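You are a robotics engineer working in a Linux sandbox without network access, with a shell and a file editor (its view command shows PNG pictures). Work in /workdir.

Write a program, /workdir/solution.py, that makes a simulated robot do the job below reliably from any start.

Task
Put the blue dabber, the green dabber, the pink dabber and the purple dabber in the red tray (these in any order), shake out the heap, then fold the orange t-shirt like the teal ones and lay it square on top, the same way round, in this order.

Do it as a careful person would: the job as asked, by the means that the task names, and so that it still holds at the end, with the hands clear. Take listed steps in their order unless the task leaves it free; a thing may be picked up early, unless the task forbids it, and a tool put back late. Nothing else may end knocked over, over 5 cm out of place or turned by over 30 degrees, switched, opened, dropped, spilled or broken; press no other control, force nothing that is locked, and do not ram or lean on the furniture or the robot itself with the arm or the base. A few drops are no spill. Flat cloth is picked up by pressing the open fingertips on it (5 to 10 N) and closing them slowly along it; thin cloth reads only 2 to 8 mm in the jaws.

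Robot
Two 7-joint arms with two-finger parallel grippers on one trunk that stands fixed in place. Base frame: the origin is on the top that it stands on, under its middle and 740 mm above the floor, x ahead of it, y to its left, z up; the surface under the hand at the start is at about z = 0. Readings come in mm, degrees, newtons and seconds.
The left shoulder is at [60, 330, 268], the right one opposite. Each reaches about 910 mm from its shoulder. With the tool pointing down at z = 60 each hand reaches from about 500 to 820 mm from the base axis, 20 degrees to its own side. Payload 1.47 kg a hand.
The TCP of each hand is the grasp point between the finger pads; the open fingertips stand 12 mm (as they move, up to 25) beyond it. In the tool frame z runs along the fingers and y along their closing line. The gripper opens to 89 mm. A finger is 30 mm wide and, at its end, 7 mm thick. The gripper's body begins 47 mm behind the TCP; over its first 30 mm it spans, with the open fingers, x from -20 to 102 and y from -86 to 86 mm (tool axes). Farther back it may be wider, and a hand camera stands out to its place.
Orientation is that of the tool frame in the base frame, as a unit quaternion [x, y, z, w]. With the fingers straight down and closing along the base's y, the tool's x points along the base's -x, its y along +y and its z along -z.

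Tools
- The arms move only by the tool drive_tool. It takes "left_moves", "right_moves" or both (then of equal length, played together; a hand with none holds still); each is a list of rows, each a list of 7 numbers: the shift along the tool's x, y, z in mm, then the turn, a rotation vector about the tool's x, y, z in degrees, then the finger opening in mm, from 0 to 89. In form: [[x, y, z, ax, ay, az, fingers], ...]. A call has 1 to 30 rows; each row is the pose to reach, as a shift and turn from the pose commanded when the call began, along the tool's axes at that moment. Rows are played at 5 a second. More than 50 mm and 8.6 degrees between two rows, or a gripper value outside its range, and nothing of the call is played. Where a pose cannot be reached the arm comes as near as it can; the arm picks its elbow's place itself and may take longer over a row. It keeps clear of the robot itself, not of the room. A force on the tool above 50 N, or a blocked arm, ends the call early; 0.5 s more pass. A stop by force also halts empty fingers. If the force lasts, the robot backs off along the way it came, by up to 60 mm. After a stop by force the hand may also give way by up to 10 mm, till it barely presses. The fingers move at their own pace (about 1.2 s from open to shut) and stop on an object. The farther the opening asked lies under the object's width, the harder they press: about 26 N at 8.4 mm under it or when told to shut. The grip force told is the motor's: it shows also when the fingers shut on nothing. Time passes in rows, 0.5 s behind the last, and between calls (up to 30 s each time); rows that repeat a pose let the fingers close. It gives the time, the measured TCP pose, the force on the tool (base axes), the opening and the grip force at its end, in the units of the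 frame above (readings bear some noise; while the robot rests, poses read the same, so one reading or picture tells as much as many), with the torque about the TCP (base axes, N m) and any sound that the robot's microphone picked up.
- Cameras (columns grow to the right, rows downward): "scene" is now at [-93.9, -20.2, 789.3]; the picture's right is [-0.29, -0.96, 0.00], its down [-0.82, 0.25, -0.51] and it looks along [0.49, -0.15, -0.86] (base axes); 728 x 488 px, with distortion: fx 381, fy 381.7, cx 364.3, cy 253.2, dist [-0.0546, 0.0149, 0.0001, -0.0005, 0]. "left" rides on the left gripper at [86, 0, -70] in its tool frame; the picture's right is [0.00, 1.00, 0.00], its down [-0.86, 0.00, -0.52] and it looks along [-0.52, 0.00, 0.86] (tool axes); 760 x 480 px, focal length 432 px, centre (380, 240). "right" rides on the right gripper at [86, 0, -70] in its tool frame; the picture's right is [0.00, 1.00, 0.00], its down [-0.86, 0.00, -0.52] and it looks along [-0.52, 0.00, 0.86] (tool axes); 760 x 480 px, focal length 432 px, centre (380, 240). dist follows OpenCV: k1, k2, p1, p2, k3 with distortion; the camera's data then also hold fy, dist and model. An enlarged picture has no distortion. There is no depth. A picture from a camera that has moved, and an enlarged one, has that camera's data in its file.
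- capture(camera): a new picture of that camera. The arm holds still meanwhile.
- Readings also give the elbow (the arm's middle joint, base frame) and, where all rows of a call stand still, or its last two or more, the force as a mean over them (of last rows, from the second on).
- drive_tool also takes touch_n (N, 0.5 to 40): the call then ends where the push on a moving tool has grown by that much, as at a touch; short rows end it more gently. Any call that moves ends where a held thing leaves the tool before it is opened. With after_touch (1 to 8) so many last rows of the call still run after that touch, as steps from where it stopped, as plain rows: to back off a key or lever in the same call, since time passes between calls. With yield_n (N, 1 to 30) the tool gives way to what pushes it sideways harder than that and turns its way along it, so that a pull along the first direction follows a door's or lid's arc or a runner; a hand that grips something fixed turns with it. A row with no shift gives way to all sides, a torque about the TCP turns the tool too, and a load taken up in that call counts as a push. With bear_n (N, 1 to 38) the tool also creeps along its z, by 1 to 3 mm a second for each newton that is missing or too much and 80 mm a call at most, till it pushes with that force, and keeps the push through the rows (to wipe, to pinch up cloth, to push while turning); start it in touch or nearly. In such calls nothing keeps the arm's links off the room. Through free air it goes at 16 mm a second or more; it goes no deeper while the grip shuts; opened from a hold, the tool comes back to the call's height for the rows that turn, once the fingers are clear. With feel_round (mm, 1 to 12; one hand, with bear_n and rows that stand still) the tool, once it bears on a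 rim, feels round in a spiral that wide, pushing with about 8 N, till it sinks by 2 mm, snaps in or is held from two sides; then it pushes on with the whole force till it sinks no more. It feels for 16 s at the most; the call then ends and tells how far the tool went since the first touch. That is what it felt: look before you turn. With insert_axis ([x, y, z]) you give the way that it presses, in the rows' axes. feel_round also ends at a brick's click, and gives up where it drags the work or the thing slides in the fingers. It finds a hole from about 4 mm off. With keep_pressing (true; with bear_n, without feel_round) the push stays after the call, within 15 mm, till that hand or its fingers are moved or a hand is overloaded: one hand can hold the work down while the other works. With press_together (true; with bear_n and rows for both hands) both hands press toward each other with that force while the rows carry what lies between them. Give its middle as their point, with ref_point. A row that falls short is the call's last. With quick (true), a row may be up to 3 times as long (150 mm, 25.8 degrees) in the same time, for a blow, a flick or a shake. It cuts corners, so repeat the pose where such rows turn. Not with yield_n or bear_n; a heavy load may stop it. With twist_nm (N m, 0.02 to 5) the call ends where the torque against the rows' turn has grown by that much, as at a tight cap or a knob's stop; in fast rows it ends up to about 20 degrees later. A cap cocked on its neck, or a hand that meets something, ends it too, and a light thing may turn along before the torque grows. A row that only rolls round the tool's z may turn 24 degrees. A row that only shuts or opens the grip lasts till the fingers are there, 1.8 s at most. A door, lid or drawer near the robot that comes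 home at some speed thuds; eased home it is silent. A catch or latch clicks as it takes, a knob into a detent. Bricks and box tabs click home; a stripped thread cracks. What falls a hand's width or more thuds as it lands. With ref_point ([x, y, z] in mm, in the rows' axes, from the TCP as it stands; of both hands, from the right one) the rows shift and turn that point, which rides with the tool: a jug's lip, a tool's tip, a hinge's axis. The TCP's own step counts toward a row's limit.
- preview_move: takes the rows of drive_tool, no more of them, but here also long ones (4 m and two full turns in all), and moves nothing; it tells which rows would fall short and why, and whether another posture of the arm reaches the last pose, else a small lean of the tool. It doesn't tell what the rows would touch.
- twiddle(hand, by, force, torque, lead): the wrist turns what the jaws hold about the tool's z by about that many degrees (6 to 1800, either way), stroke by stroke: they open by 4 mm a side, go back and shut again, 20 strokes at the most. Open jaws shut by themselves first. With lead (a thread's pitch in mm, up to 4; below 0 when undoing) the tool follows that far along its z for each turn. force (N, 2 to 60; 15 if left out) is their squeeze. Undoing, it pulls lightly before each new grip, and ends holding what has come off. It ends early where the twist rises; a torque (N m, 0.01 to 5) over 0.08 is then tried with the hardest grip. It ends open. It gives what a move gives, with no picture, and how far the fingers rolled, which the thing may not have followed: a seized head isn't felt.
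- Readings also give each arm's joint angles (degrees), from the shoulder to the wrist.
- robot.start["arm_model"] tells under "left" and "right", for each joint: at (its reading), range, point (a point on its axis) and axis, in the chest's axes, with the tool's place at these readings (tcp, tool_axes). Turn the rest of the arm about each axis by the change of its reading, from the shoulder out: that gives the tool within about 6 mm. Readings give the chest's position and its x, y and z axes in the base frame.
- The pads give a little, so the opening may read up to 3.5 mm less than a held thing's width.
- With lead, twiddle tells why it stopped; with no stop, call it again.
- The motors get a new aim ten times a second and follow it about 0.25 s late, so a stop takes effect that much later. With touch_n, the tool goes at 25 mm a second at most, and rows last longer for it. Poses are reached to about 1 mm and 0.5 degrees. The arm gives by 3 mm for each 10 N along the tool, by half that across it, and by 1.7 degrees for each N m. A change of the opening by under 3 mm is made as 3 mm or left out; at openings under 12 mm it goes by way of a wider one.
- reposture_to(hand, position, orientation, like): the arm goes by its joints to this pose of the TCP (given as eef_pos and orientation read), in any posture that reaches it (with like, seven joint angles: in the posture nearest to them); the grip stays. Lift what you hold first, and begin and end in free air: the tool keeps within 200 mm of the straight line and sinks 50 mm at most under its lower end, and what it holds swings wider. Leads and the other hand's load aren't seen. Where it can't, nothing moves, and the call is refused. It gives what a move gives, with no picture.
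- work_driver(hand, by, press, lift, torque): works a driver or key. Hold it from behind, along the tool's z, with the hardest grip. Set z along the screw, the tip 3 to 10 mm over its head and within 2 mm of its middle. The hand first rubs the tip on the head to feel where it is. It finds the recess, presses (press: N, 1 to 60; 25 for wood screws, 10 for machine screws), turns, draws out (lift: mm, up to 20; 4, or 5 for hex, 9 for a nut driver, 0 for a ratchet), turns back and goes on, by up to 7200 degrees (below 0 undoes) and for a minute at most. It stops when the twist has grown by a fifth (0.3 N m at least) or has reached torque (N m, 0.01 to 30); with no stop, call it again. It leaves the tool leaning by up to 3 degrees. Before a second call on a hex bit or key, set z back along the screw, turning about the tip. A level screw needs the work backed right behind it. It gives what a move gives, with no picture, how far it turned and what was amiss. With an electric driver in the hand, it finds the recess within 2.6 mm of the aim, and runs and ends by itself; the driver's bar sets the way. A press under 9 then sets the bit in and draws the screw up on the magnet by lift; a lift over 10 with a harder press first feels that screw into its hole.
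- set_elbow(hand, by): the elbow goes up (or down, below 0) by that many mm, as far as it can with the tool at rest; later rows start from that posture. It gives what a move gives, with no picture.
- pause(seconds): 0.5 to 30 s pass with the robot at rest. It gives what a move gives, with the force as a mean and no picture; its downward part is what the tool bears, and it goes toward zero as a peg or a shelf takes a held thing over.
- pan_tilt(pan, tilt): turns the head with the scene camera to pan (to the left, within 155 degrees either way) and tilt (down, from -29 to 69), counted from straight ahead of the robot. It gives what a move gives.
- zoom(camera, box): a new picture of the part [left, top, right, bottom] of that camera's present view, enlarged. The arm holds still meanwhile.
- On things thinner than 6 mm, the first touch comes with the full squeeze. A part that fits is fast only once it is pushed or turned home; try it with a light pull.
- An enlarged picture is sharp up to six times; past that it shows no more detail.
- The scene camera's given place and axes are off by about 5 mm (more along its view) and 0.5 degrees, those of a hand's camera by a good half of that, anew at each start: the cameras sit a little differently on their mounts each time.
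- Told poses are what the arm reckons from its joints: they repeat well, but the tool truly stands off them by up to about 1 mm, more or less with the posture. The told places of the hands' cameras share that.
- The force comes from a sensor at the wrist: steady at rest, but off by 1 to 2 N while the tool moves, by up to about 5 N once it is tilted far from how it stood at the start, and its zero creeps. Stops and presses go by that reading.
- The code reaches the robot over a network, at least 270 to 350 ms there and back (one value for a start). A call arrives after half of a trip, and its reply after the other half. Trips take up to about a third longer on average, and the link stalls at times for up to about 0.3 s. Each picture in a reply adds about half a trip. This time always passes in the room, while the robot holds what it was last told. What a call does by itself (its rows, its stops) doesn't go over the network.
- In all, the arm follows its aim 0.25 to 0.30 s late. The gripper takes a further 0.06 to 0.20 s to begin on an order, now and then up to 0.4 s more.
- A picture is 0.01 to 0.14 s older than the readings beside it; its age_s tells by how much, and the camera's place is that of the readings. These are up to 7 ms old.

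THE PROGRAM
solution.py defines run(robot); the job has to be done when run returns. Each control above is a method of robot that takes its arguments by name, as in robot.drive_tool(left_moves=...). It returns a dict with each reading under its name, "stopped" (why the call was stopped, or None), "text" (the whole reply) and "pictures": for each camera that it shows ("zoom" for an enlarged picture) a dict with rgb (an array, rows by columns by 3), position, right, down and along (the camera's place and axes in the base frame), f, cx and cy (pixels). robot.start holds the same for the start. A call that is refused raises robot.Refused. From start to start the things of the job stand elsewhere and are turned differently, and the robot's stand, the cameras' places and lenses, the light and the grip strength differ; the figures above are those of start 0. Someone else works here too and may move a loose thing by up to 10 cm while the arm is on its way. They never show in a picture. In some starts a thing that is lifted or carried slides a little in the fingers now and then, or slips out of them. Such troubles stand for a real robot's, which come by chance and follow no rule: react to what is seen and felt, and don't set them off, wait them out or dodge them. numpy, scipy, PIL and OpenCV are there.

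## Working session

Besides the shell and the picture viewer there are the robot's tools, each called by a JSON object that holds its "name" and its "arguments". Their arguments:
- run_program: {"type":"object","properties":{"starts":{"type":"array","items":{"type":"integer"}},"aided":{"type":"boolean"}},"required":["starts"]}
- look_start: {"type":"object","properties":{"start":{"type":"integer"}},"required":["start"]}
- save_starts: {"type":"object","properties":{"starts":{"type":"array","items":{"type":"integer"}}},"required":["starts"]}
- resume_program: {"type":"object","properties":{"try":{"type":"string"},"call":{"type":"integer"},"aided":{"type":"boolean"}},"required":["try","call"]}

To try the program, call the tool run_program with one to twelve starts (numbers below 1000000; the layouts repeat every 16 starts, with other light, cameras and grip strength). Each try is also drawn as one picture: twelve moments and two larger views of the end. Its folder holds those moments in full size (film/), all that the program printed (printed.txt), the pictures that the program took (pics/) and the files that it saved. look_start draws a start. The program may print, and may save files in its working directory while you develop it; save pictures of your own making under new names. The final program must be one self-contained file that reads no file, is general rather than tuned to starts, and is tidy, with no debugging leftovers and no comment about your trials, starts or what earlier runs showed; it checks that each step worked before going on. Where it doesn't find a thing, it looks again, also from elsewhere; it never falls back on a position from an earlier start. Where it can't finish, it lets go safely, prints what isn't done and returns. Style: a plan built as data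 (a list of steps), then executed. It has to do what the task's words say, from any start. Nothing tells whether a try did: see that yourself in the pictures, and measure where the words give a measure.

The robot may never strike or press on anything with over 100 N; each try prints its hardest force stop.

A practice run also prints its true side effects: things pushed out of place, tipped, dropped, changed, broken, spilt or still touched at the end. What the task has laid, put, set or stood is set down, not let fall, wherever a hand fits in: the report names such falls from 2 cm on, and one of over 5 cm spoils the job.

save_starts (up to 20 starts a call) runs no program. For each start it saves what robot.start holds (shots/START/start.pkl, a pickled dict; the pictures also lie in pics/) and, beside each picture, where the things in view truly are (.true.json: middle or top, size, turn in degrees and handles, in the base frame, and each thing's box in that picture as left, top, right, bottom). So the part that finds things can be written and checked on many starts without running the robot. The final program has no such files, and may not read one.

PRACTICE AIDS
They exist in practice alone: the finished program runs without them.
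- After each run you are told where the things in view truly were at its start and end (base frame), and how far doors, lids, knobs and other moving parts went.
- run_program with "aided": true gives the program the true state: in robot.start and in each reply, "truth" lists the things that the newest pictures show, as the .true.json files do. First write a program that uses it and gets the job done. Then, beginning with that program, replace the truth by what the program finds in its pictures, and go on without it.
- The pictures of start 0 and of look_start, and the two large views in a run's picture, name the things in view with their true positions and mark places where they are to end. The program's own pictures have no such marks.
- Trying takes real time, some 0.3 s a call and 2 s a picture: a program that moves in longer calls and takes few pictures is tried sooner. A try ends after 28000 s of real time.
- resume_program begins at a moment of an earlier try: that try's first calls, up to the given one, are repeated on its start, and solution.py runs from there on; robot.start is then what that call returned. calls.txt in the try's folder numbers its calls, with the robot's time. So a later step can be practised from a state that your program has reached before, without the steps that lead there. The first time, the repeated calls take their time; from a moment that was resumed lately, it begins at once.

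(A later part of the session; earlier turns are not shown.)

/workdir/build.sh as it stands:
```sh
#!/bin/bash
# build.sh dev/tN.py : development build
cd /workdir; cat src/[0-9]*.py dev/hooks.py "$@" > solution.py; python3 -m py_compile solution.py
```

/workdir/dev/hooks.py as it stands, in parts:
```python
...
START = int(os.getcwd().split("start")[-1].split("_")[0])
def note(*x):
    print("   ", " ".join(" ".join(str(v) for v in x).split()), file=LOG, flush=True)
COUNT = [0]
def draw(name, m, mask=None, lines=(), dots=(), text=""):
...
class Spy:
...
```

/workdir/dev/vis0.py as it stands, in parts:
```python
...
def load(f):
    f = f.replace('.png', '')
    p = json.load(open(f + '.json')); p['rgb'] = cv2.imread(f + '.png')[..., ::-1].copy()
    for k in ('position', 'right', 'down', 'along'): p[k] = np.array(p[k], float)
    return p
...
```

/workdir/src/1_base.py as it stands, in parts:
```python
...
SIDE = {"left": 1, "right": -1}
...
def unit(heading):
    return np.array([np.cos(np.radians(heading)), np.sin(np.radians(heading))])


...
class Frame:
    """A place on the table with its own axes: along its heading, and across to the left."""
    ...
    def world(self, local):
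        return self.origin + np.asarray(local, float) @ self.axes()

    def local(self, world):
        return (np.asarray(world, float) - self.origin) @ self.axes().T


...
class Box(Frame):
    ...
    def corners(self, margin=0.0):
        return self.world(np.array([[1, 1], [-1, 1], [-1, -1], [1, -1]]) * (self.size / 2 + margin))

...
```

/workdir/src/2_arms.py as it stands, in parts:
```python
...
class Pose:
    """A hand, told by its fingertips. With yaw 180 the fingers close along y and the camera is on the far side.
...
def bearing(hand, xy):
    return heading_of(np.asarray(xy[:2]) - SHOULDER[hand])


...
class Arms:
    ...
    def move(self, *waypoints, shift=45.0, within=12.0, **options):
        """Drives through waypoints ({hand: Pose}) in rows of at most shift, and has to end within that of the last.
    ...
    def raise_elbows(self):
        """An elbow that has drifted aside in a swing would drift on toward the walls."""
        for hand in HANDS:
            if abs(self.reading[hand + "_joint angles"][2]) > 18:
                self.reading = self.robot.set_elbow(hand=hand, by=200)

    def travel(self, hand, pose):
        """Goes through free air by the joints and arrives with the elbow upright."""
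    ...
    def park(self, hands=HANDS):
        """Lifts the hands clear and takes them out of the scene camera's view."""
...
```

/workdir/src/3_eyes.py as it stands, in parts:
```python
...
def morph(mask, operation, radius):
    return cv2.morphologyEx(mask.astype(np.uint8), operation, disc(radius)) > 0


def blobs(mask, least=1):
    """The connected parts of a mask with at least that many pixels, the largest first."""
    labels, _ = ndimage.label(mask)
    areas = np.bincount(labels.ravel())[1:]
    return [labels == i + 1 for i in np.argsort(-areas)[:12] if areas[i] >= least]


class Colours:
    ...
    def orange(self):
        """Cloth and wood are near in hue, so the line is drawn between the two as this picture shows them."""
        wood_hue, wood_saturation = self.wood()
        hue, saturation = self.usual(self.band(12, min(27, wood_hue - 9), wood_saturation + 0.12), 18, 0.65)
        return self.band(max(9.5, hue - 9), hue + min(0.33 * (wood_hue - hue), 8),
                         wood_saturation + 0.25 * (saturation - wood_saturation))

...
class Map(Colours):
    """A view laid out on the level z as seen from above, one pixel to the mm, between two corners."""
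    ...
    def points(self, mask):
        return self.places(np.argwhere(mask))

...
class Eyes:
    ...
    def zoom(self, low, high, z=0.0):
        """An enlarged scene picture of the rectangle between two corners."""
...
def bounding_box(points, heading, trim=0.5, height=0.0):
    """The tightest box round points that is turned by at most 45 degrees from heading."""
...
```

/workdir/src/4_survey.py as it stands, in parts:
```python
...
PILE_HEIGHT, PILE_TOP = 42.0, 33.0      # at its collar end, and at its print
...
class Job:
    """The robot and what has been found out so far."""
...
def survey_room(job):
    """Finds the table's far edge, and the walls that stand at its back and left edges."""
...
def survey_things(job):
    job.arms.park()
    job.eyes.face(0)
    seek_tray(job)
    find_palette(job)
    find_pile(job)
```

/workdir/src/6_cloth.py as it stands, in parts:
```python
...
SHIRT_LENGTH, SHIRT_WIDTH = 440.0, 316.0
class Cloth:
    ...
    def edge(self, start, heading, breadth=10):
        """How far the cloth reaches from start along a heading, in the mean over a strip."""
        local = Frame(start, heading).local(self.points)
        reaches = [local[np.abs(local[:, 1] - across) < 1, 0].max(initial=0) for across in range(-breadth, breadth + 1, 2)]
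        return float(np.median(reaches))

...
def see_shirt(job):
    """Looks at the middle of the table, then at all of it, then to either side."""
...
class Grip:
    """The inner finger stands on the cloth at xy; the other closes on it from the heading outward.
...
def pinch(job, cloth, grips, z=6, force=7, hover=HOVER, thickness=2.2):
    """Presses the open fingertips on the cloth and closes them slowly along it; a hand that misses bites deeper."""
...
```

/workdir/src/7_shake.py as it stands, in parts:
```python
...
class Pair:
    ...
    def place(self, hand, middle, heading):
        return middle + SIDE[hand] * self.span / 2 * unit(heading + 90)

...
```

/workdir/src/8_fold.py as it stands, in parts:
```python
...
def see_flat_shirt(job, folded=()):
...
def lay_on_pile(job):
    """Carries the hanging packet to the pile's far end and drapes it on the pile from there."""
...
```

View /workdir/pics/a.png

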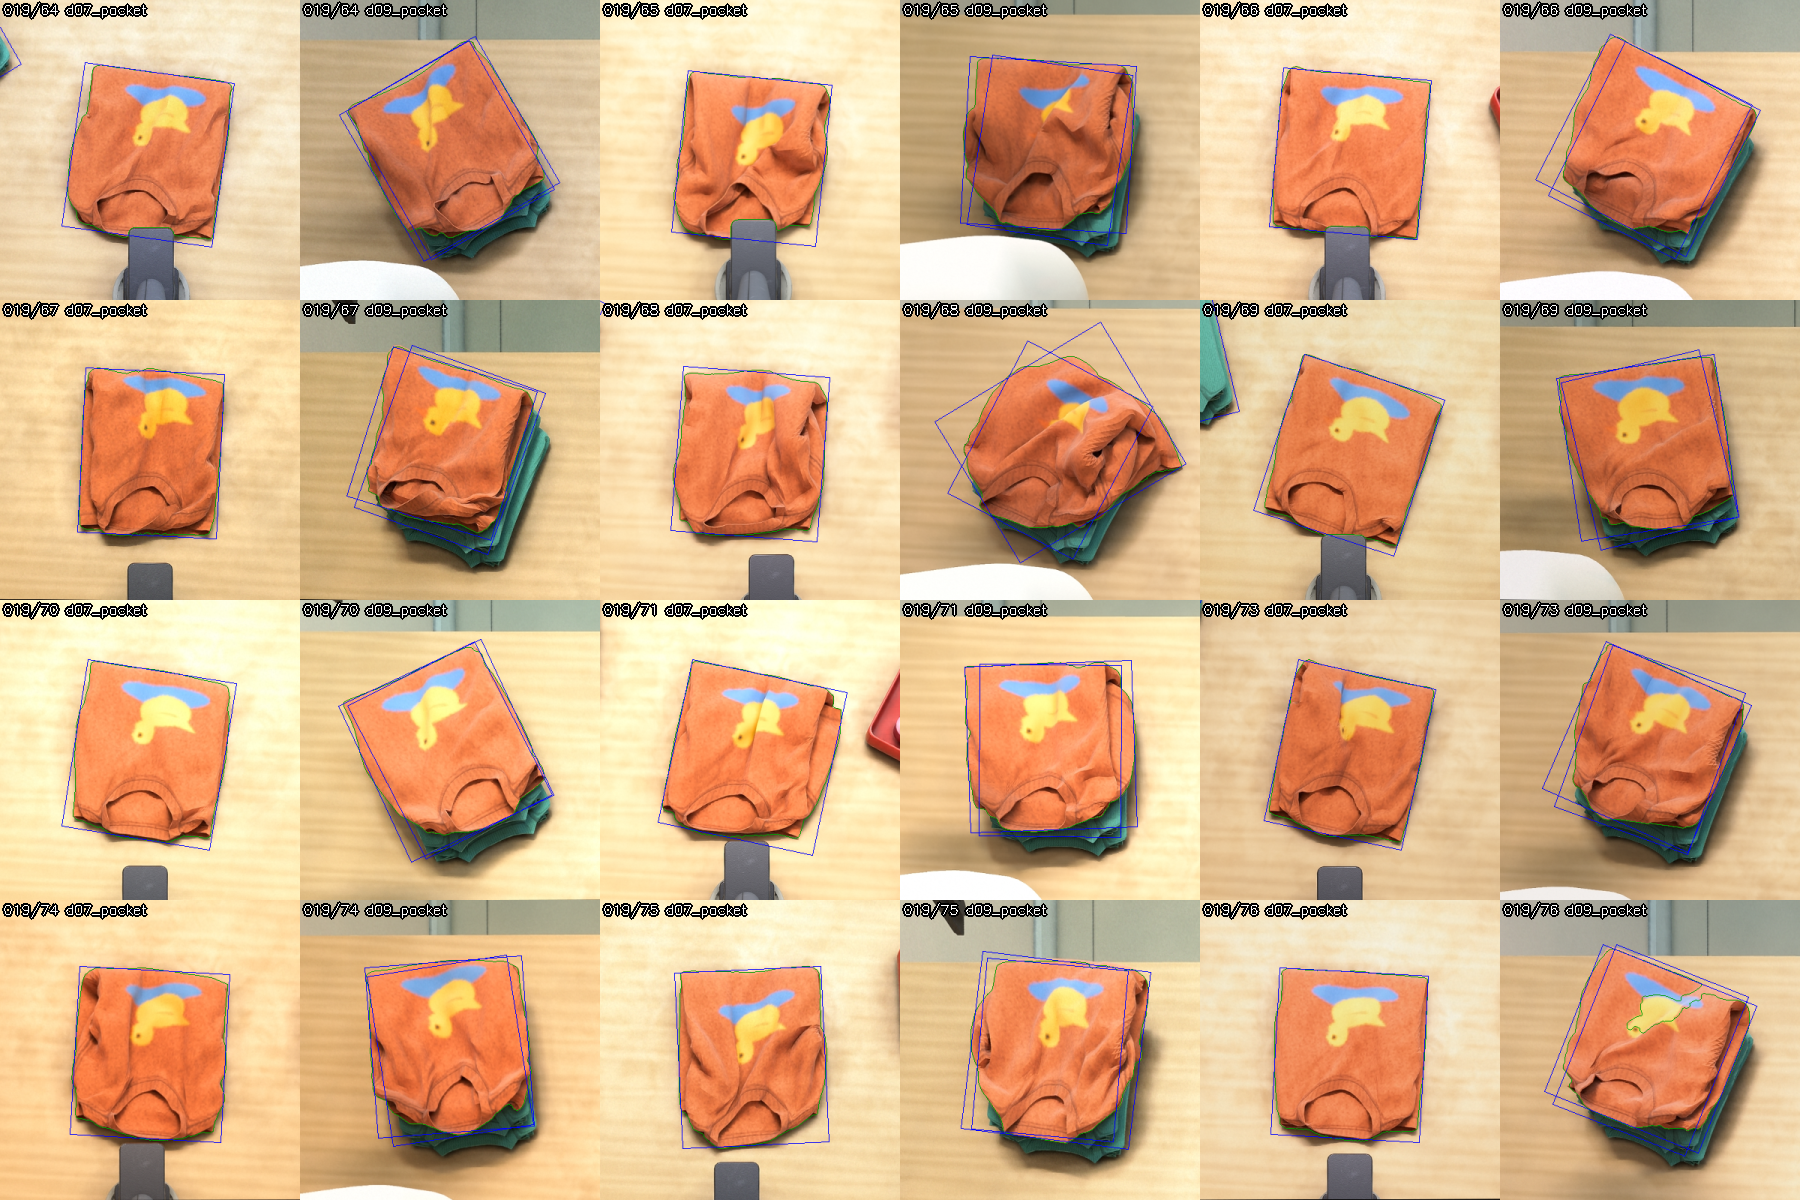

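```bash
cd /workdir && python3 - <<'EOF'
import cv2,glob,numpy as np
ims=[]
for d in sorted(glob.glob('runs/019_start*')):
    for f in (sorted(glob.glob(d+'/d*_side.png'))[0], glob.glob(d+'/d*_half.png')[0]):
        im=cv2.imread(f); H=im.shape[0]
        im=im[max(0,H-600):H-40]; im=cv2.copyMakeBorder(im,560-im.shape[0],0,0,0,0)
        im=im[:,70:630] if 'side' in f else im[:,190:540]
        im=cv2.resize(im,None,fx=.66,fy=.66,interpolation=cv2.INTER_AREA).copy(); cv2.putText(im,d[-2:],(3,18),0,.6,(0,0,0),2); ims.append(im)
cv2.imwrite('pics/a.png',np.vstack([np.hstack(ims[i:i+6]) for i in range(0,24,6)]))
EOF
for d in runs/019_start*; do echo ${d##*t} $(grep truth $d/log.txt | sed 's/.*open \([0-9.]*\) top \([0-9]*\).*/\1:\2/' | tail -12 | tr '\n' ' '); done; grep -h -B1 "50 N\|force" runs/019_start{67,70}/log.txt | cut -c1-250
```

```text
64 0.2:116 0.64:49 0.95:25 0.74:32 0.53:47 0.29:51 0.19:155 0.13:288 0.29:88
65 0.2:116 0.66:34 0.92:27 0.72:34 0.54:38 0.27:66 0.19:159 0.1:288 0.28:98
66 0.2:116 0.64:44 0.96:28 0.74:32 0.55:31 0.29:52 0.2:155 0.11:292 0.29:89
67 0.2:116 0.65:51 0.9:39 0.72:43 0.52:49 0.26:55 0.17:148 0.09:283 0.26:92
68 0.2:116 0.64:35 0.92:35 0.71:35 0.53:43 0.27:71 0.22:150 0.14:282 0.31:109
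69 0.2:116 0.66:39 0.96:29 0.74:38 0.54:38 0.28:52 0.19:150 0.11:281 0.28:82
70 0.2:116 0.65:34 0.92:33 0.73:35 0.54:43 0.28:39 0.2:149 0.12:280 0.29:80
71 0.2:116 0.65:39 0.94:34 0.73:34 0.55:47 0.29:50 0.21:152 0.11:284 0.3:87
73 0.2:116 0.65:43 0.95:27 0.74:36 0.52:37 0.27:60 0.18:156 0.1:286 0.27:95
74 0.2:116 0.65:44 0.95:25 0.73:42 0.52:42 0.29:57 0.21:156 0.12:286 0.29:85
75 0.2:116 0.65:35 0.94:22 0.72:39 0.53:41 0.28:55 0.21:152 0.15:287 0.31:96
76 0.2:116 0.64:37 0.96:25 0.74:38 0.53:41 0.28:43 0.2:149 0.1:285 0.28:85
#200 repos inspect t=383/1505 |r [345,138,144] w82.3 F[0,0,-1] e[132,-216] j3,-2 
#201 drive inspect t=385/1507 |r [344,134,68] w86.3 F[0,0,-1] e[208,-102] j2,-2 the right forearm leant on something, up to 57 N / stopped in row 5 (right hand): the force on the tool passed its limit at 50 N (the readings are from after the stop); t
--
#196 repos inspect t=358/1402 |r [323,121,144] w81.6 F[0,0,-1] e[122,-224] j0,-0 
#197 drive inspect t=360/1403 |r [315,115,58] w88.3 F[0,0,-1] e[230,-120] j11,-10 the right forearm leant on something, up to 91 N / stopped in row 4 (right hand): the force on the tool passed its limit at 50 N (the readings are from after the stop);
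```

View /workdir/pics/a.png

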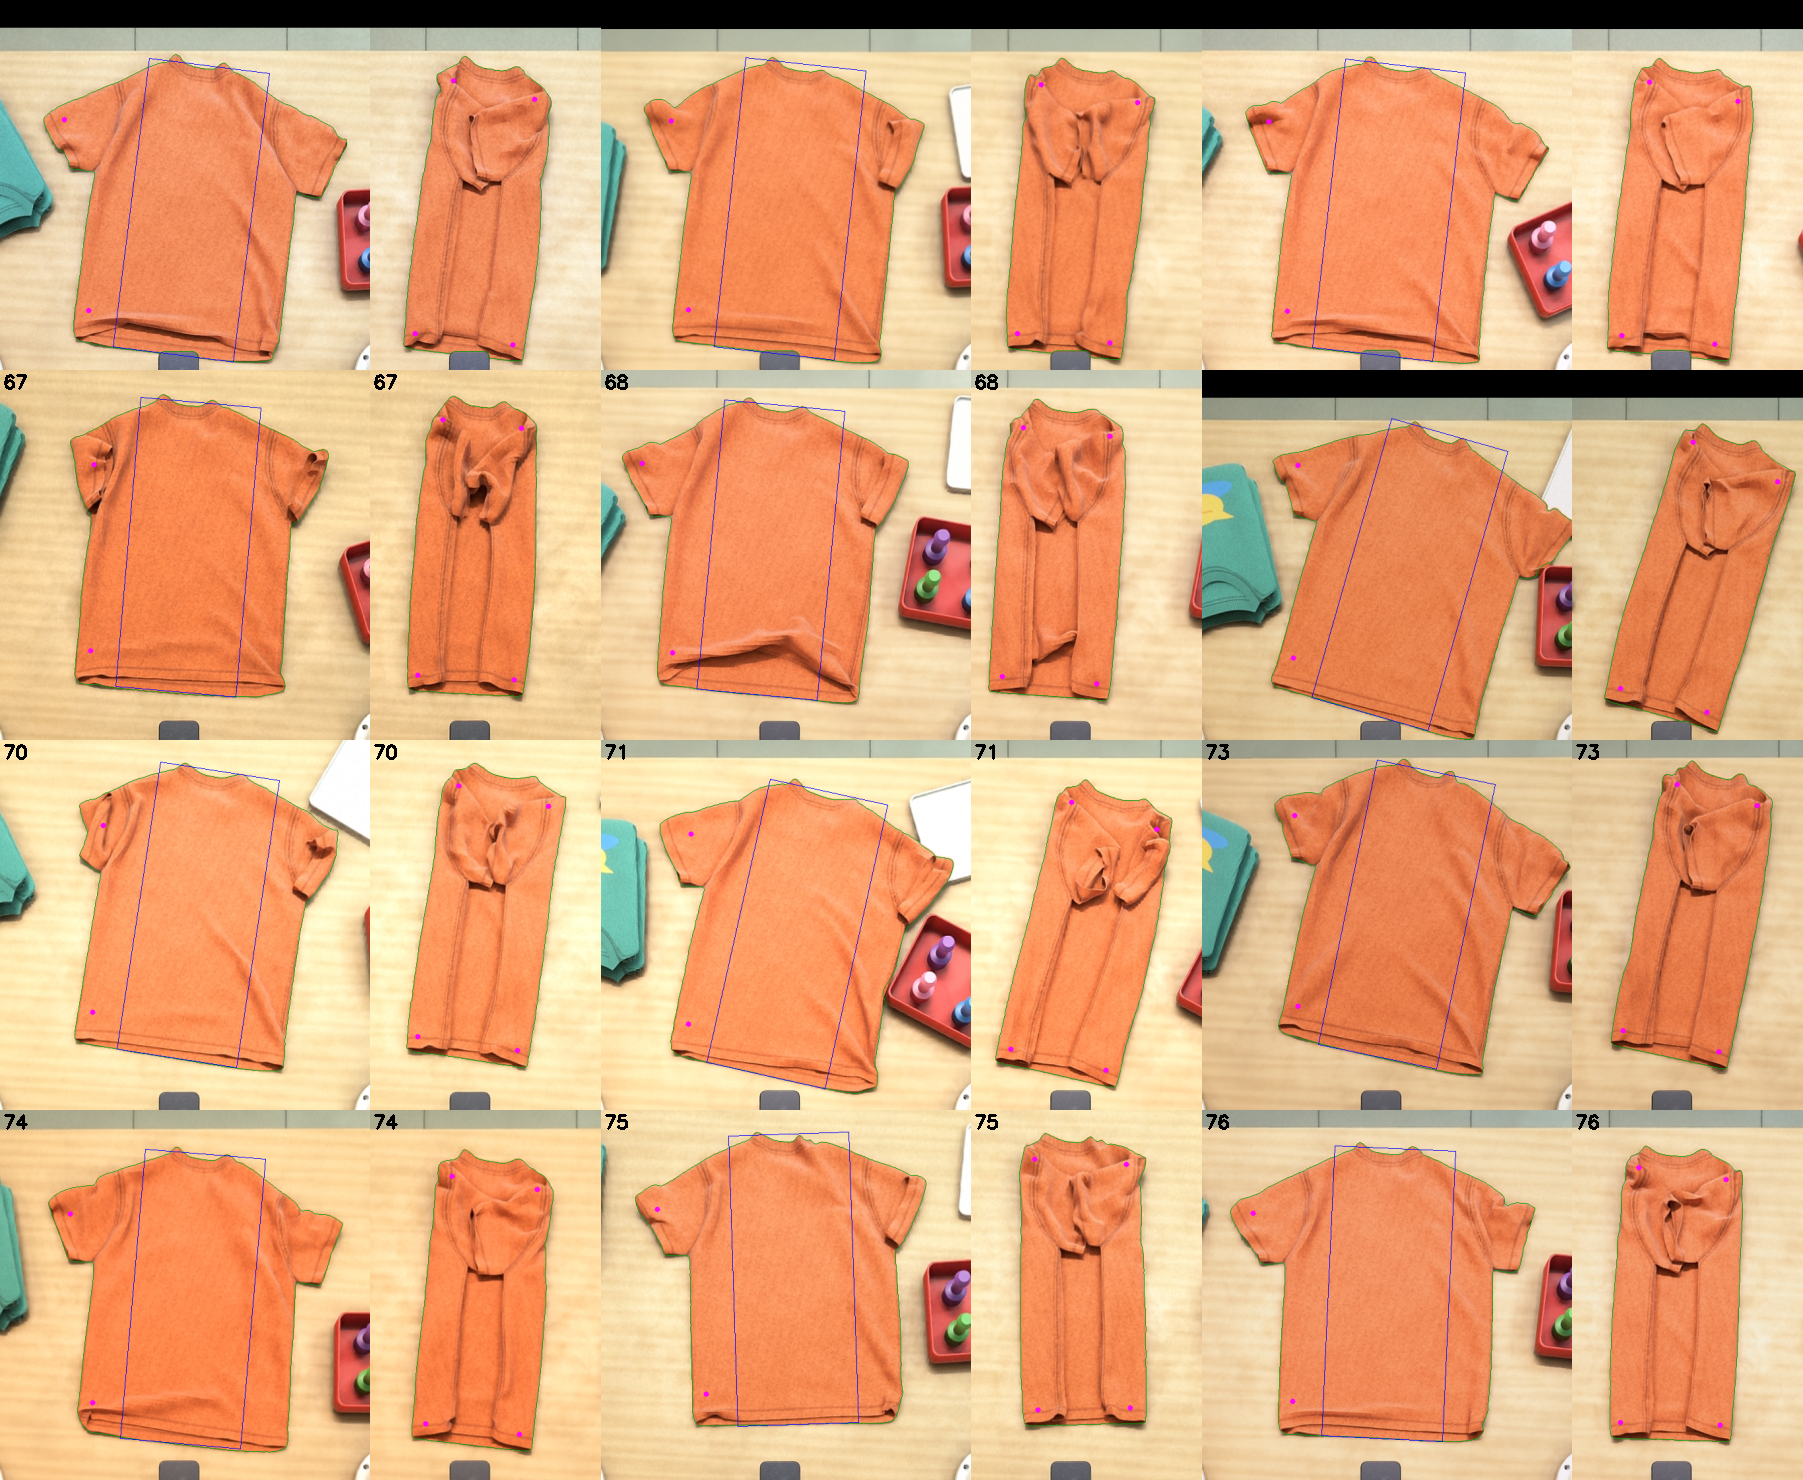

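```bash
cd /workdir && for s in 65 76; do grep -n -A4 -E "STEP (fold|lay it)" runs/019_start$s/log.txt | grep -E "STEP|repos park" | cut -c1-60 | tr '\n' ' '; echo; done; cat dev/p8.py | head -30; grep truth runs/019_start76/log.txt | tail -7 | cut -c1-220
```

```text
142:    STEP fold in the left side 153:    STEP fold in the right side 155-#142 repos park t=235/838 |r [430,-380,295] w19.5 F[0,0, 156-#143 repos park t=238/842 |l [430,379,295] w20.0 F[0,0,0 168:    STEP fold the shirt in half 170-#155 repos park t=263/942 |r [430,-380,295] w20.0 F[0,0, 171-#156 repos park t=265/945 |l [430,380,295] w20.5 F[0,0,0 183:    STEP lay it on the teal pile 185-#168 repos park t=294/1067 |l [430,380,295] w24.5 F[-1,- 186-#169 repos park t=298/1072 |r [430,-381,295] w24.0 F[0,0 
144:    STEP fold in the left side 155:    STEP fold in the right side 157-#140 repos park t=250/875 |r [430,-380,295] w20.0 F[0,0, 158-#141 repos park t=254/880 |l [430,379,294] w19.6 F[0,0,0 170:    STEP fold the shirt in half 172-#153 repos park t=279/993 |r [430,-380,295] w19.6 F[0,0, 173-#154 repos park t=282/995 |l [430,381,295] w19.6 F[0,0,0 185:    STEP lay it on the teal pile 187-#166 repos park t=310/1125 |l [430,380,295] w23.5 F[0,0, 188-#167 repos park t=314/1129 |r [430,-381,295] w24.0 F[0,0 

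def run(robot):
    import os, pickle
    n = int(os.getcwd().split("start")[-1])
    rng = np.random.default_rng(n)
    a = Arms(robot)
    home(a)
    data = []
    for pan in (100, -100, 150):
        a.note(robot.pan_tilt(pan=pan, tilt=69)); robot.capture(camera="scene")
    a.note(robot.pan_tilt(pan=0, tilt=62)); robot.capture(camera="scene")
    zoom(a)
    p = a.robot.start["pictures"]["scene"]; f, cx, cy = p["f"], p["cx"], p["cy"]
    r = robot.zoom(camera="scene", box=[int(cx + .1 * f), int(cy - .34 * f), int(cx + .8 * f), int(cy + .2 * f)])
    r = robot.zoom(camera="scene", box=[int(cx - .7 * f), int(cy - .34 * f), int(cx - .0 * f), int(cy + .16 * f)])
    robot.capture(camera="left"); robot.capture(camera="right")
    for k in range(14):
        goal = {}
        for h, s in SIDE.items():
            while True:
                p = np.array([rng.uniform(150, 520), s * rng.uniform(120, 330), rng.uniform(190, 400)])
                if np.linalg.norm(p[:2] - SHOULDER[h]) > 340 - (400 - p[2]) * 0.15: break
            goal[h] = (p, 180 + heading(p[:2] - SHOULDER[h]) + rng.uniform(-140, 140), 40)
        b = a.last
        quick = bool(k % 2)
        a.move(*goto(a, goal), **(dict(step=80, turn=18, quick=True) if quick else {})); show(a, "m")
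        c = a.last
        if k % 4 == 3:
            a.move({h: (None,) for h in HANDS}, hold=10); show(a, "hold")
        data.append((quick, goal, [{q: v for q, v in r.items() if q.startswith(("left", "right"))} for r in (b, c, a.last)]))
    truth [[142, -154, 16], [144, 151, 13], [485, 220, 9], [479, -219, 7]] neck [567.0, -15.0, 2.0] open 0.96 top 25.0 mid [366.0, -10.0, 4.0] corners [[485, 220], [144, 151], [137, -152], [480, -231]]
    truth [[142, -155, 16], [139, 38, 15], [468, -59, 12], [479, -219, 7]] neck [564.0, -11.0, 2.0] open 0.74 top 38.0 mid [362.0, -38.0, 6.0] corners [[576, 39], [135, 90], [137, -152], [480, -231]]
    truth [[148, -22, 18], [139, 39, 15], [471, -44, 10], [481, 4, 27]] neck [564.0, -10.0, 2.0] open 0.53 top 41.0 mid [363.0, -10.0, 8.0] corners [[576, 41], [135, 91], [130, -90], [538, -97]]
    truth [[150, -25, 16], [141, 37, 13], [235, -22, 5], [284, -47, 17]] neck [120.0, 12.0, 10.0] open 0.28 top 43.0 mid [242.0, -3.0, 14.0] corners [[338, 90], [137, 93], [130, -90], [326, -105]]
    truth [[214, -28, 122], [205, 40, 122], [249, -29, 44], [294, -55, 22]] neck [187.0, 10.0, 134.0] open 0.2 top 149.0 mid [270.0, -8.0, 56.0] corners [[343, 86], [240, 93], [231, -97], [339, -107]]
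    truth [[506, 323, 254], [516, 388, 256], [519, 329, 153], [522, 294, 119]] neck [498.0, 360.0, 275.0] open 0.1 top 285.0 mid [535.0, 340.0, 168.0] corners [[593, 424], [547, 438], [497, 257], [556, 240]]
    truth [[354, 386, 65], [366, 450, 61], [451, 356, 47], [472, 313, 52]] neck [339.0, 427.0, 58.0] open 0.28 top 85.0 mid [446.0, 374.0, 55.0] corners [[569, 430], [384, 490], [327, 330], [489, 249]]
```

```bash
cd /workdir && cat > dev/x0.py <<'EOF'

def resume_job(robot, fixes):
    robot = Spy(robot)
    job = Job(robot)
    job.eyes.fix = np.array(fixes[START])
    survey_room(job); survey_things(job)
    return job
def top_view(job, xy, z, name):
    hand = "right"
    b = bearing(hand, xy)
    job.arms.travel(hand, Pose(xy - 35 * unit(b), 290, 180 + b, 0, 33))
    job.arms.move(*[{hand: Pose(xy - 35 * unit(b), 290, 180 + b, 89, 33)}])
    v = job.eyes.hand(hand)
    m = Map(v, z, xy - 170, xy + 170)
    mask = blobs(ndimage.binary_fill_holes(morph(morph(m.orange(), cv2.MORPH_OPEN, 2), cv2.MORPH_CLOSE, 8)))[0]
    h = job.pile.heading if z > 40 else job.heading
    box = bounding_box(m.points(mask), h, 0.1)
    note("TOP", name, box.size, job.pile.local(box.origin), round(box.heading - job.pile.heading, 1), round(mask.sum() / box.size.prod(), 2))
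    draw(name, m, None, [job.pile.corners()])
    job.arms.park()
def variant():
    k = int(os.path.basename(os.getcwd()).split("_")[0])
    return k
EOF
cat > dev/x1.py <<'EOF'

def half(job, from_hem, arc, look=()):
    arms = job.arms
    cloth, strip = see_flat_shirt(job, (1, -1))
    grips, landing = {}, {}
    out = strip.heading + 180 * from_hem
    for hand, side in SIDE.items():
        upper, lower = (strip.world([SHIRT_LENGTH / 2, side * (cloth.edge(strip.world([along, 0]), strip.heading + 90 * side) - 24)])
                        for along in (SHIRT_LENGTH - 60, 50))
        if from_hem:
            upper, lower = lower, strip.world([220, strip.local(lower)[1] + 2 * side])
        grips[hand] = Grip(upper + (cloth.edge(upper, out) - 26 - 6 * from_hem) * unit(out), out, strip.heading + 180 + (90 - 25 * from_hem) * side, 48)
        if from_hem: grips[hand].outward -= 25 * side
        landing[hand] = lower - (cloth.edge(lower, out + 180) - 24 - 6 * from_hem) * unit(out)
    pinch(job, cloth, grips, z=6)
    def poses(share, z, opening=0, further=0):
        return {hand: Pose(grip.xy + share * (landing[hand] - grip.xy) - further * unit(out), z,
                           grip.yaw + (40 if from_hem else -30) * share * SIDE[hand], opening) for hand, grip in grips.items()}
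    top = 30 if from_hem else 22
    way = [poses((1 - np.cos(t)) / 2, 3 + (top - 4) * t / np.pi + arc * np.sin(t)) for t in np.linspace(0, np.pi, 15)[1:]]
    i = 0
    for j in (*look, 14):
        arms.move(*way[i:j]); i = j
        if j < 14:
            COUNT[0] += 1
            cv2.imwrite(f"d{COUNT[0]:02d}_arc.png", job.eyes.zoom(cloth.middle - [250, 150], cloth.middle + [280, 150]).rgb[:, 180:560, ::-1])
    arms.move(*[poses(1, top, 24, 6)] * 3)
    arms.move(poses(1, top + 2, 24, 32), poses(1, 80, 24, 36), shift=15)
    return strip
def carry_reversed(job, strip, bite=48, opening=70):
    arms = job.arms
    cloth = see_shirt(job)
    packet = bounding_box(cloth.points, job.heading, 0.2)
    note("packet", packet.size)
    draw("packet", cloth.map, cloth.mask, [packet.corners()])
    L, W = packet.size
    grips = {hand: Grip(packet.world([L / 2 - bite, side * (W / 2 - 36)]), packet.heading + 20 * side, packet.heading + 180 + 110 * side, opening, dip=10) for hand, side in SIDE.items()}
    pinch(job, cloth, grips, z=16, force=9, thickness=4)
    def poses(place, along, z, skew, opening=0):
        return {hand: Pose(place.world([along, side * (W / 2 - 36)]), z, place.heading + 180 + (90 + skew) * side, opening) for hand, side in SIDE.items()}
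    a0 = L / 2 - bite
    arms.move(poses(packet, a0 - 5, 40, 20), poses(packet, a0 - 55, 120, 15), poses(packet, a0 - 135, 190, 5), poses(packet, a0 - 160, 260, -20))
    pile = job.pile
    arms.move(*[poses(Frame(packet.origin + k * (pile.origin - packet.origin), packet.heading + k * (pile.heading - packet.heading)), (a0 - 160) * (1 - k) + k * (L / 2 - 10), 260, -22) for k in np.linspace(0, 1, 7)[1:]])
    COUNT[0] += 1
    cv2.imwrite(f"d{COUNT[0]:02d}_hang.png", job.eyes.zoom(pile.origin - 150, pile.origin + 200, 130).rgb[..., ::-1])
    arms.raise_elbows()
    drop, low = L - bite, PILE_HEIGHT + 16
    arms.move(*[poses(pile, -a0 + 8 + (drop - 18) * (1 - np.sin(t)), low + (drop - 34) * np.cos(t), -22) for t in np.linspace(0, np.pi / 2, 10)])
    arms.move(*[poses(pile, -a0, low, -22, 26)] * 3)
    arms.move(poses(pile, -a0 - 20, low + 10, -22, 30), poses(pile, -a0 - 55, low + 10, -22, 30), poses(pile, -a0 - 60, 130, -22, 30), shift=15)
    arms.park()
def run(robot):
    job = resume_job(robot, FIXES)
    v = (variant() - BASE) % 3
    note("variant", v, os.getcwd())
    strip = half(job, *[(1, 140), (0, 55), (0, 185)][v], look=() if v == 0 else (5, 7, 9, 11))
    c = see_shirt(job)
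    top_view(job, c.middle, 14, "table")
    if v == 0: carry_reversed(job, strip)
    else: lay_on_pile(job); job.arms.park()
    top_view(job, job.pile.origin, 57, "pile")
    job.eyes.zoom(job.pile.origin - 150, job.pile.origin + 150, 50)
EOF
cat > dev/fixes.sh <<'EOF'
#!/bin/bash
# fixes.sh run base -> /tmp/fixes.py
python3 - <<PY
import glob,pickle
F={int(f.split('start')[1].split('/')[0]):[float(v) for v in pickle.load(open(f,'rb'))[0]] for f in sorted(glob.glob('/workdir/runs/*/k01_fix.pkl'))}
open('/tmp/fixes.py','w').write(f"\nFIXES={F}\nBASE=$1\n")
PY
EOF
chmod +x dev/fixes.sh; dev/fixes.sh 20; ./build.sh /tmp/fixes.py dev/x0.py dev/x1.py
```

```text
Traceback (most recent call last):
  File "<stdin>", line 2, in <module>
TypeError: 'numpy.float64' object is not iterable
cat: /tmp/fixes.py: No such file or directory
```

{"name": "resume_program", "arguments": {"try": "runs/019_start65", "call": 156, "aided": true}}

```text
start 65: the program crashed; ended at 266 s after 0 calls; force stops 0; side effects: none; picture: runs/020_start65/film.png
truly, at the start (base frame, mm): dabber middle [399.0, -312.0, 31.0], turned 99.0 degrees; red tray top [269.0, -328.0, 4.0], turned 93.0 degrees; dabber middle [412.0, -391.0, 31.0], turned 99.0 degrees; dabber middle [470.0, -301.0, 31.0], turned 99.0 degrees; dabber middle [483.0, -380.0, 31.0], turned 99.0 degrees; orange t-shirt middle [295.0, -3.0, 33.0], its own corners (two of the hem, then the upper outer ends) [[369.0, -5.0, 2.0], [305.0, -10.0, 2.0], [254.0, 94.0, 1.0], [352.0, -81.0, 1.0]], the middle of its top edge [206.0, 14.0, 2.0], 20% lying open; white palette middle [441.0, -346.0, 5.0], turned -81.0 degrees; red tray middle [269.0, -328.0, 15.0], turned 93.0 degrees; grey shirt tray middle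 [95.0, -562.0, 43.0], turned 88.0 degrees
truly, at the end (base frame, mm): dabber middle [238.0, -291.0, 31.0], turned 108.0 degrees; red tray top [269.0, -328.0, 4.0], turned 93.0 degrees; dabber middle [242.0, -365.0, 31.0], turned 98.0 degrees; dabber middle [297.0, -290.0, 31.0], turned 105.0 degrees; dabber middle [302.0, -361.0, 31.0], turned 99.0 degrees; orange t-shirt middle [325.0, -12.0, 8.0], its own corners (two of the hem, then the upper outer ends) [[117.0, -6.0, 6.0], [108.0, 43.0, 17.0], [428.0, -21.0, 15.0], [449.0, -19.0, 20.0]], the middle of its top edge [527.0, -30.0, 2.0], 54% lying open; folded teal t-shirt middle [332.0, 339.0, 31.0], turned 80.0 degrees; white palette middle [441.0, -346.0, 5.0], turned -81.0 degrees; folded teal t-shirt middle [322.0, 342.0, 10.0], turned 78.0 degrees; red tray middle [269.0, -328.0, 15.0], turned 93.0 degrees
Traceback (most recent call last):
  File "solution.py", line 1634, in run
    job = resume_job(robot, FIXES)
                            ^^^^^
NameError: name 'FIXES' is not defined
```

{"name": "resume_program", "arguments": {"try": "runs/019_start65", "call": 156, "aided": true}}

```text
start 65: the program crashed; ended at 266 s after 0 calls; force stops 0; side effects: none; picture: runs/021_start65/film.png
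truly, at the start (base frame, mm): dabber middle [399.0, -312.0, 31.0], turned 99.0 degrees; red tray top [269.0, -328.0, 4.0], turned 93.0 degrees; dabber middle [412.0, -391.0, 31.0], turned 99.0 degrees; dabber middle [470.0, -301.0, 31.0], turned 99.0 degrees; dabber middle [483.0, -380.0, 31.0], turned 99.0 degrees; orange t-shirt middle [295.0, -3.0, 33.0], its own corners (two of the hem, then the upper outer ends) [[369.0, -5.0, 2.0], [305.0, -10.0, 2.0], [254.0, 94.0, 1.0], [352.0, -81.0, 1.0]], the middle of its top edge [206.0, 14.0, 2.0], 20% lying open; white palette middle [441.0, -346.0, 5.0], turned -81.0 degrees; red tray middle [269.0, -328.0, 15.0], turned 93.0 degrees; grey shirt tray middle [95.0, -562.0, 43.0], turned 88.0 degrees
truly, at the end (base frame, mm): dabber middle [238.0, -291.0, 31.0], turned 108.0 degrees; red tray top [269.0, -328.0, 4.0], turned 93.0 degrees; dabber middle [242.0, -365.0, 31.0], turned 98.0 degrees; dabber middle [297.0, -290.0, 31.0], turned 105.0 degrees; dabber middle [302.0, -361.0, 31.0], turned 99.0 degrees; orange t-shirt middle [325.0, -12.0, 8.0], its own corners (two of the hem, then the upper outer ends) [[117.0, -6.0, 6.0], [108.0, 43.0, 17.0], [428.0, -21.0, 15.0], [449.0, -19.0, 20.0]], the middle of its top edge [527.0, -30.0, 2.0], 54% lying open; folded teal t-shirt middle [332.0, 339.0, 31.0], turned 80.0 degrees; white palette middle [441.0, -346.0, 5.0], turned -81.0 degrees; folded teal t-shirt middle [322.0, 342.0, 10.0], turned 78.0 degrees; red tray middle [269.0, -328.0, 15.0], turned 93.0 degrees
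Traceback (most recent call last):
  File "solution.py", line 1634, in run
    job = resume_job(robot, FIXES)
                            ^^^^^
NameError: name 'FIXES' is not defined
```

{"name": "resume_program", "arguments": {"try": "runs/019_start65", "call": 156, "aided": true}}

```text
start 65: the program crashed; ended at 266 s after 0 calls; force stops 0; side effects: none; picture: runs/022_start65/film.png
truly, at the start (base frame, mm): dabber middle [399.0, -312.0, 31.0], turned 99.0 degrees; red tray top [269.0, -328.0, 4.0], turned 93.0 degrees; dabber middle [412.0, -391.0, 31.0], turned 99.0 degrees; dabber middle [470.0, -301.0, 31.0], turned 99.0 degrees; dabber middle [483.0, -380.0, 31.0], turned 99.0 degrees; orange t-shirt middle [295.0, -3.0, 33.0], its own corners (two of the hem, then the upper outer ends) [[369.0, -5.0, 2.0], [305.0, -10.0, 2.0], [254.0, 94.0, 1.0], [352.0, -81.0, 1.0]], the middle of its top edge [206.0, 14.0, 2.0], 20% lying open; white palette middle [441.0, -346.0, 5.0], turned -81.0 degrees; red tray middle [269.0, -328.0, 15.0], turned 93.0 degrees; grey shirt tray middle [95.0, -562.0, 43.0], turned 88.0 degrees
truly, at the end (base frame, mm): dabber middle [238.0, -291.0, 31.0], turned 108.0 degrees; red tray top [269.0, -328.0, 4.0], turned 93.0 degrees; dabber middle [242.0, -365.0, 31.0], turned 98.0 degrees; dabber middle [297.0, -290.0, 31.0], turned 105.0 degrees; dabber middle [302.0, -361.0, 31.0], turned 99.0 degrees; orange t-shirt middle [325.0, -12.0, 8.0], its own corners (two of the hem, then the upper outer ends) [[117.0, -6.0, 6.0], [108.0, 43.0, 17.0], [428.0, -21.0, 15.0], [449.0, -19.0, 20.0]], the middle of its top edge [527.0, -30.0, 2.0], 54% lying open; folded teal t-shirt middle [332.0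, 339.0, 31.0], turned 80.0 degrees; white palette middle [441.0, -346.0, 5.0], turned -81.0 degrees; folded teal t-shirt middle [322.0, 342.0, 10.0], turned 78.0 degrees; red tray middle [269.0, -328.0, 15.0], turned 93.0 degrees
Traceback (most recent call last):
  File "solution.py", line 1634, in run
    job = resume_job(robot, FIXES)
                            ^^^^^
NameError: name 'FIXES' is not defined
```

```bash
cd /workdir; for d in runs/02[0-2]_*; do echo $d; grep -E "variant|TOP|truth|pinch.*w[0-9]\." $d/log.txt | cut -c1-160; ls $d/d*png | xargs -n1 basename | tr '\n' ' '; done
```

```text
runs/020_start65
runs/021_start65
runs/022_start65ls: cannot access 'runs/020_start65/d*png': No such file or directory
basename: missing operand
Try 'basename --help' for more information.
ls: cannot access 'runs/021_start65/d*png': No such file or directory
basename: missing operand
Try 'basename --help' for more information.
ls: cannot access 'runs/022_start65/d*png': No such file or directory
basename: missing operand
Try 'basename --help' for more information.
```

```bash
cd /workdir; sed -i "s#glob.glob('/workdir/runs/\*/k01_fix.pkl'))#glob.glob('/workdir/runs/*/k01_fix.pkl')) if int(f.split('/')[3][:3])>=18#" dev/fixes.sh; sed -i 's/^cd \/workdir; cat/set -e; cd \/workdir; cat/' build.sh; dev/fixes.sh 23 && ./build.sh /tmp/fixes.py dev/x0.py dev/x1.py && grep -c FIXES= solution.py; python3 -m pyflakes solution.py 2>&1 | head
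```

```text
1
python3.13: No module named pyflakes
```

{"name": "resume_program", "arguments": {"try": "runs/019_start65", "call": 156, "aided": true}}

```text
start 65: the program ran to its end; ended at 357 s after 46 calls; force stops 0; side effects: none; picture: runs/023_start65/film.png
truly, at the start (base frame, mm): dabber middle [399.0, -312.0, 31.0], turned 99.0 degrees; red tray top [269.0, -328.0, 4.0], turned 93.0 degrees; dabber middle [412.0, -391.0, 31.0], turned 99.0 degrees; dabber middle [470.0, -301.0, 31.0], turned 99.0 degrees; dabber middle [483.0, -380.0, 31.0], turned 99.0 degrees; orange t-shirt middle [295.0, -3.0, 33.0], its own corners (two of the hem, then the upper outer ends) [[369.0, -5.0, 2.0], [305.0, -10.0, 2.0], [254.0, 94.0, 1.0], [352.0, -81.0, 1.0]], the middle of its top edge [206.0, 14.0, 2.0], 20% lying open; white palette middle [441.0, -346.0, 5.0], turned -81.0 degrees; red tray middle [269.0, -328.0, 15.0], turned 93.0 degrees; grey shirt tray middle [95.0, -562.0, 43.0], turned 88.0 degrees
truly, at the end (base frame, mm): dabber middle [238.0, -291.0, 31.0], turned 108.0 degrees; red tray top [269.0, -328.0, 4.0], turned 93.0 degrees; dabber middle [242.0, -365.0, 31.0], turned 98.0 degrees; dabber middle [297.0, -290.0, 31.0], turned 105.0 degrees; dabber middle [302.0, -361.0, 31.0], turned 99.0 degrees; orange t-shirt middle [343.0, 340.0, 55.0], its own corners (two of the hem, then the upper outer ends) [[237.0, 331.0, 48.0], [244.0, 375.0, 56.0], [349.0, 344.0, 53.0], [328.0, 352.0, 53.0]], the middle of its top edge [237.0, 353.0, 58.0], 30% lying open; folded teal t-shirt middle [332.0, 339.0, 31.0], turned 80.0 degrees; white palette middle [441.0, -346.0, 5.0], turned -81.0 degrees; folded teal t-shirt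 middle [322.0, 342.0, 10.0], turned 78.0 degrees; red tray middle [269.0, -328.0, 15.0], turned 93.0 degrees
```

{"name": "resume_program", "arguments": {"try": "runs/019_start65", "call": 156, "aided": true}}

```text
start 65: the program ran to its end; ended at 369 s after 61 calls; force stops 0; side effects: none; picture: runs/024_start65/film.png
truly, at the start (base frame, mm): dabber middle [399.0, -312.0, 31.0], turned 99.0 degrees; red tray top [269.0, -328.0, 4.0], turned 93.0 degrees; dabber middle [412.0, -391.0, 31.0], turned 99.0 degrees; dabber middle [470.0, -301.0, 31.0], turned 99.0 degrees; dabber middle [483.0, -380.0, 31.0], turned 99.0 degrees; orange t-shirt middle [295.0, -3.0, 33.0], its own corners (two of the hem, then the upper outer ends) [[369.0, -5.0, 2.0], [305.0, -10.0, 2.0], [254.0, 94.0, 1.0], [352.0, -81.0, 1.0]], the middle of its top edge [206.0, 14.0, 2.0], 20% lying open; white palette middle [441.0, -346.0, 5.0], turned -81.0 degrees; red tray middle [269.0, -328.0, 15.0], turned 93.0 degrees; grey shirt tray middle [95.0, -562.0, 43.0], turned 88.0 degrees
truly, at the end (base frame, mm): dabber middle [238.0, -291.0, 31.0], turned 108.0 degrees; red tray top [269.0, -328.0, 4.0], turned 93.0 degrees; dabber middle [242.0, -365.0, 31.0], turned 98.0 degrees; dabber middle [297.0, -290.0, 31.0], turned 105.0 degrees; dabber middle [302.0, -361.0, 31.0], turned 99.0 degrees; orange t-shirt middle [353.0, 331.0, 58.0], its own corners (two of the hem, then the upper outer ends) [[271.0, 335.0, 47.0], [278.0, 381.0, 61.0], [373.0, 330.0, 46.0], [396.0, 297.0, 54.0]], the middle of its top edge [242.0, 361.0, 43.0], 26% lying open; folded teal t-shirt middle [332.0, 339.0, 31.0], turned 80.0 degrees; white palette middle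 [441.0, -346.0, 5.0], turned -81.0 degrees; folded teal t-shirt middle [322.0, 342.0, 10.0], turned 78.0 degrees; red tray middle [269.0, -328.0, 15.0], turned 93.0 degrees
```

{"name": "resume_program", "arguments": {"try": "runs/019_start65", "call": 156, "aided": true}}

```text
start 65: the program crashed; ended at 327 s after 44 calls; force stops 0; side effects: none; picture: runs/025_start65/film.png
truly, at the start (base frame, mm): dabber middle [399.0, -312.0, 31.0], turned 99.0 degrees; red tray top [269.0, -328.0, 4.0], turned 93.0 degrees; dabber middle [412.0, -391.0, 31.0], turned 99.0 degrees; dabber middle [470.0, -301.0, 31.0], turned 99.0 degrees; dabber middle [483.0, -380.0, 31.0], turned 99.0 degrees; orange t-shirt middle [295.0, -3.0, 33.0], its own corners (two of the hem, then the upper outer ends) [[369.0, -5.0, 2.0], [305.0, -10.0, 2.0], [254.0, 94.0, 1.0], [352.0, -81.0, 1.0]], the middle of its top edge [206.0, 14.0, 2.0], 20% lying open; white palette middle [441.0, -346.0, 5.0], turned -81.0 degrees; red tray middle [269.0, -328.0, 15.0], turned 93.0 degrees; grey shirt tray middle [95.0, -562.0, 43.0], turned 88.0 degrees
truly, at the end (base frame, mm): dabber middle [238.0, -291.0, 31.0], turned 108.0 degrees; red tray top [269.0, -328.0, 4.0], turned 93.0 degrees; dabber middle [242.0, -365.0, 31.0], turned 98.0 degrees; dabber middle [297.0, -290.0, 31.0], turned 105.0 degrees; dabber middle [302.0, -361.0, 31.0], turned 99.0 degrees; orange t-shirt middle [190.0, 7.0, 14.0], its own corners (two of the hem, then the upper outer ends) [[118.0, -3.0, 6.0], [111.0, 43.0, 14.0], [202.0, 77.0, 16.0], [122.0, -23.0, 13.0]], the middle of its top edge [67.0, 20.0, 6.0], 30% lying open; folded teal t-shirt middle [332.0, 339.0,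 31.0], turned 80.0 degrees; white palette middle [441.0, -346.0, 5.0], turned -81.0 degrees; folded teal t-shirt middle [322.0, 342.0, 10.0], turned 78.0 degrees; red tray middle [269.0, -328.0, 15.0], turned 93.0 degrees
Traceback (most recent call last):
  File "solution.py", line 1644, in run
    else: lay_on_pile(job); job.arms.park()
          ~~~~~~~~~~~^^^^^
  File "solution.py", line 1365, in lay_on_pile
    packet, grips = lift_packet(job)
                    ~~~~~~~~~~~^^^^^
  File "solution.py", line 1339, in lift_packet
    cloth, packet = see_packet(job, see_shirt(job).middle, job.heading, 12)
                    ~~~~~~~~~~^^^^^^^^^^^^^^^^^^^^^^^^^^^^^^^^^^^^^^^^^^^^^
  File "solution.py", line 1325, in see_packet
    raise Disorder("the shirt is not folded neatly")
<run_path>.Disorder: the shirt is not folded neatly
```

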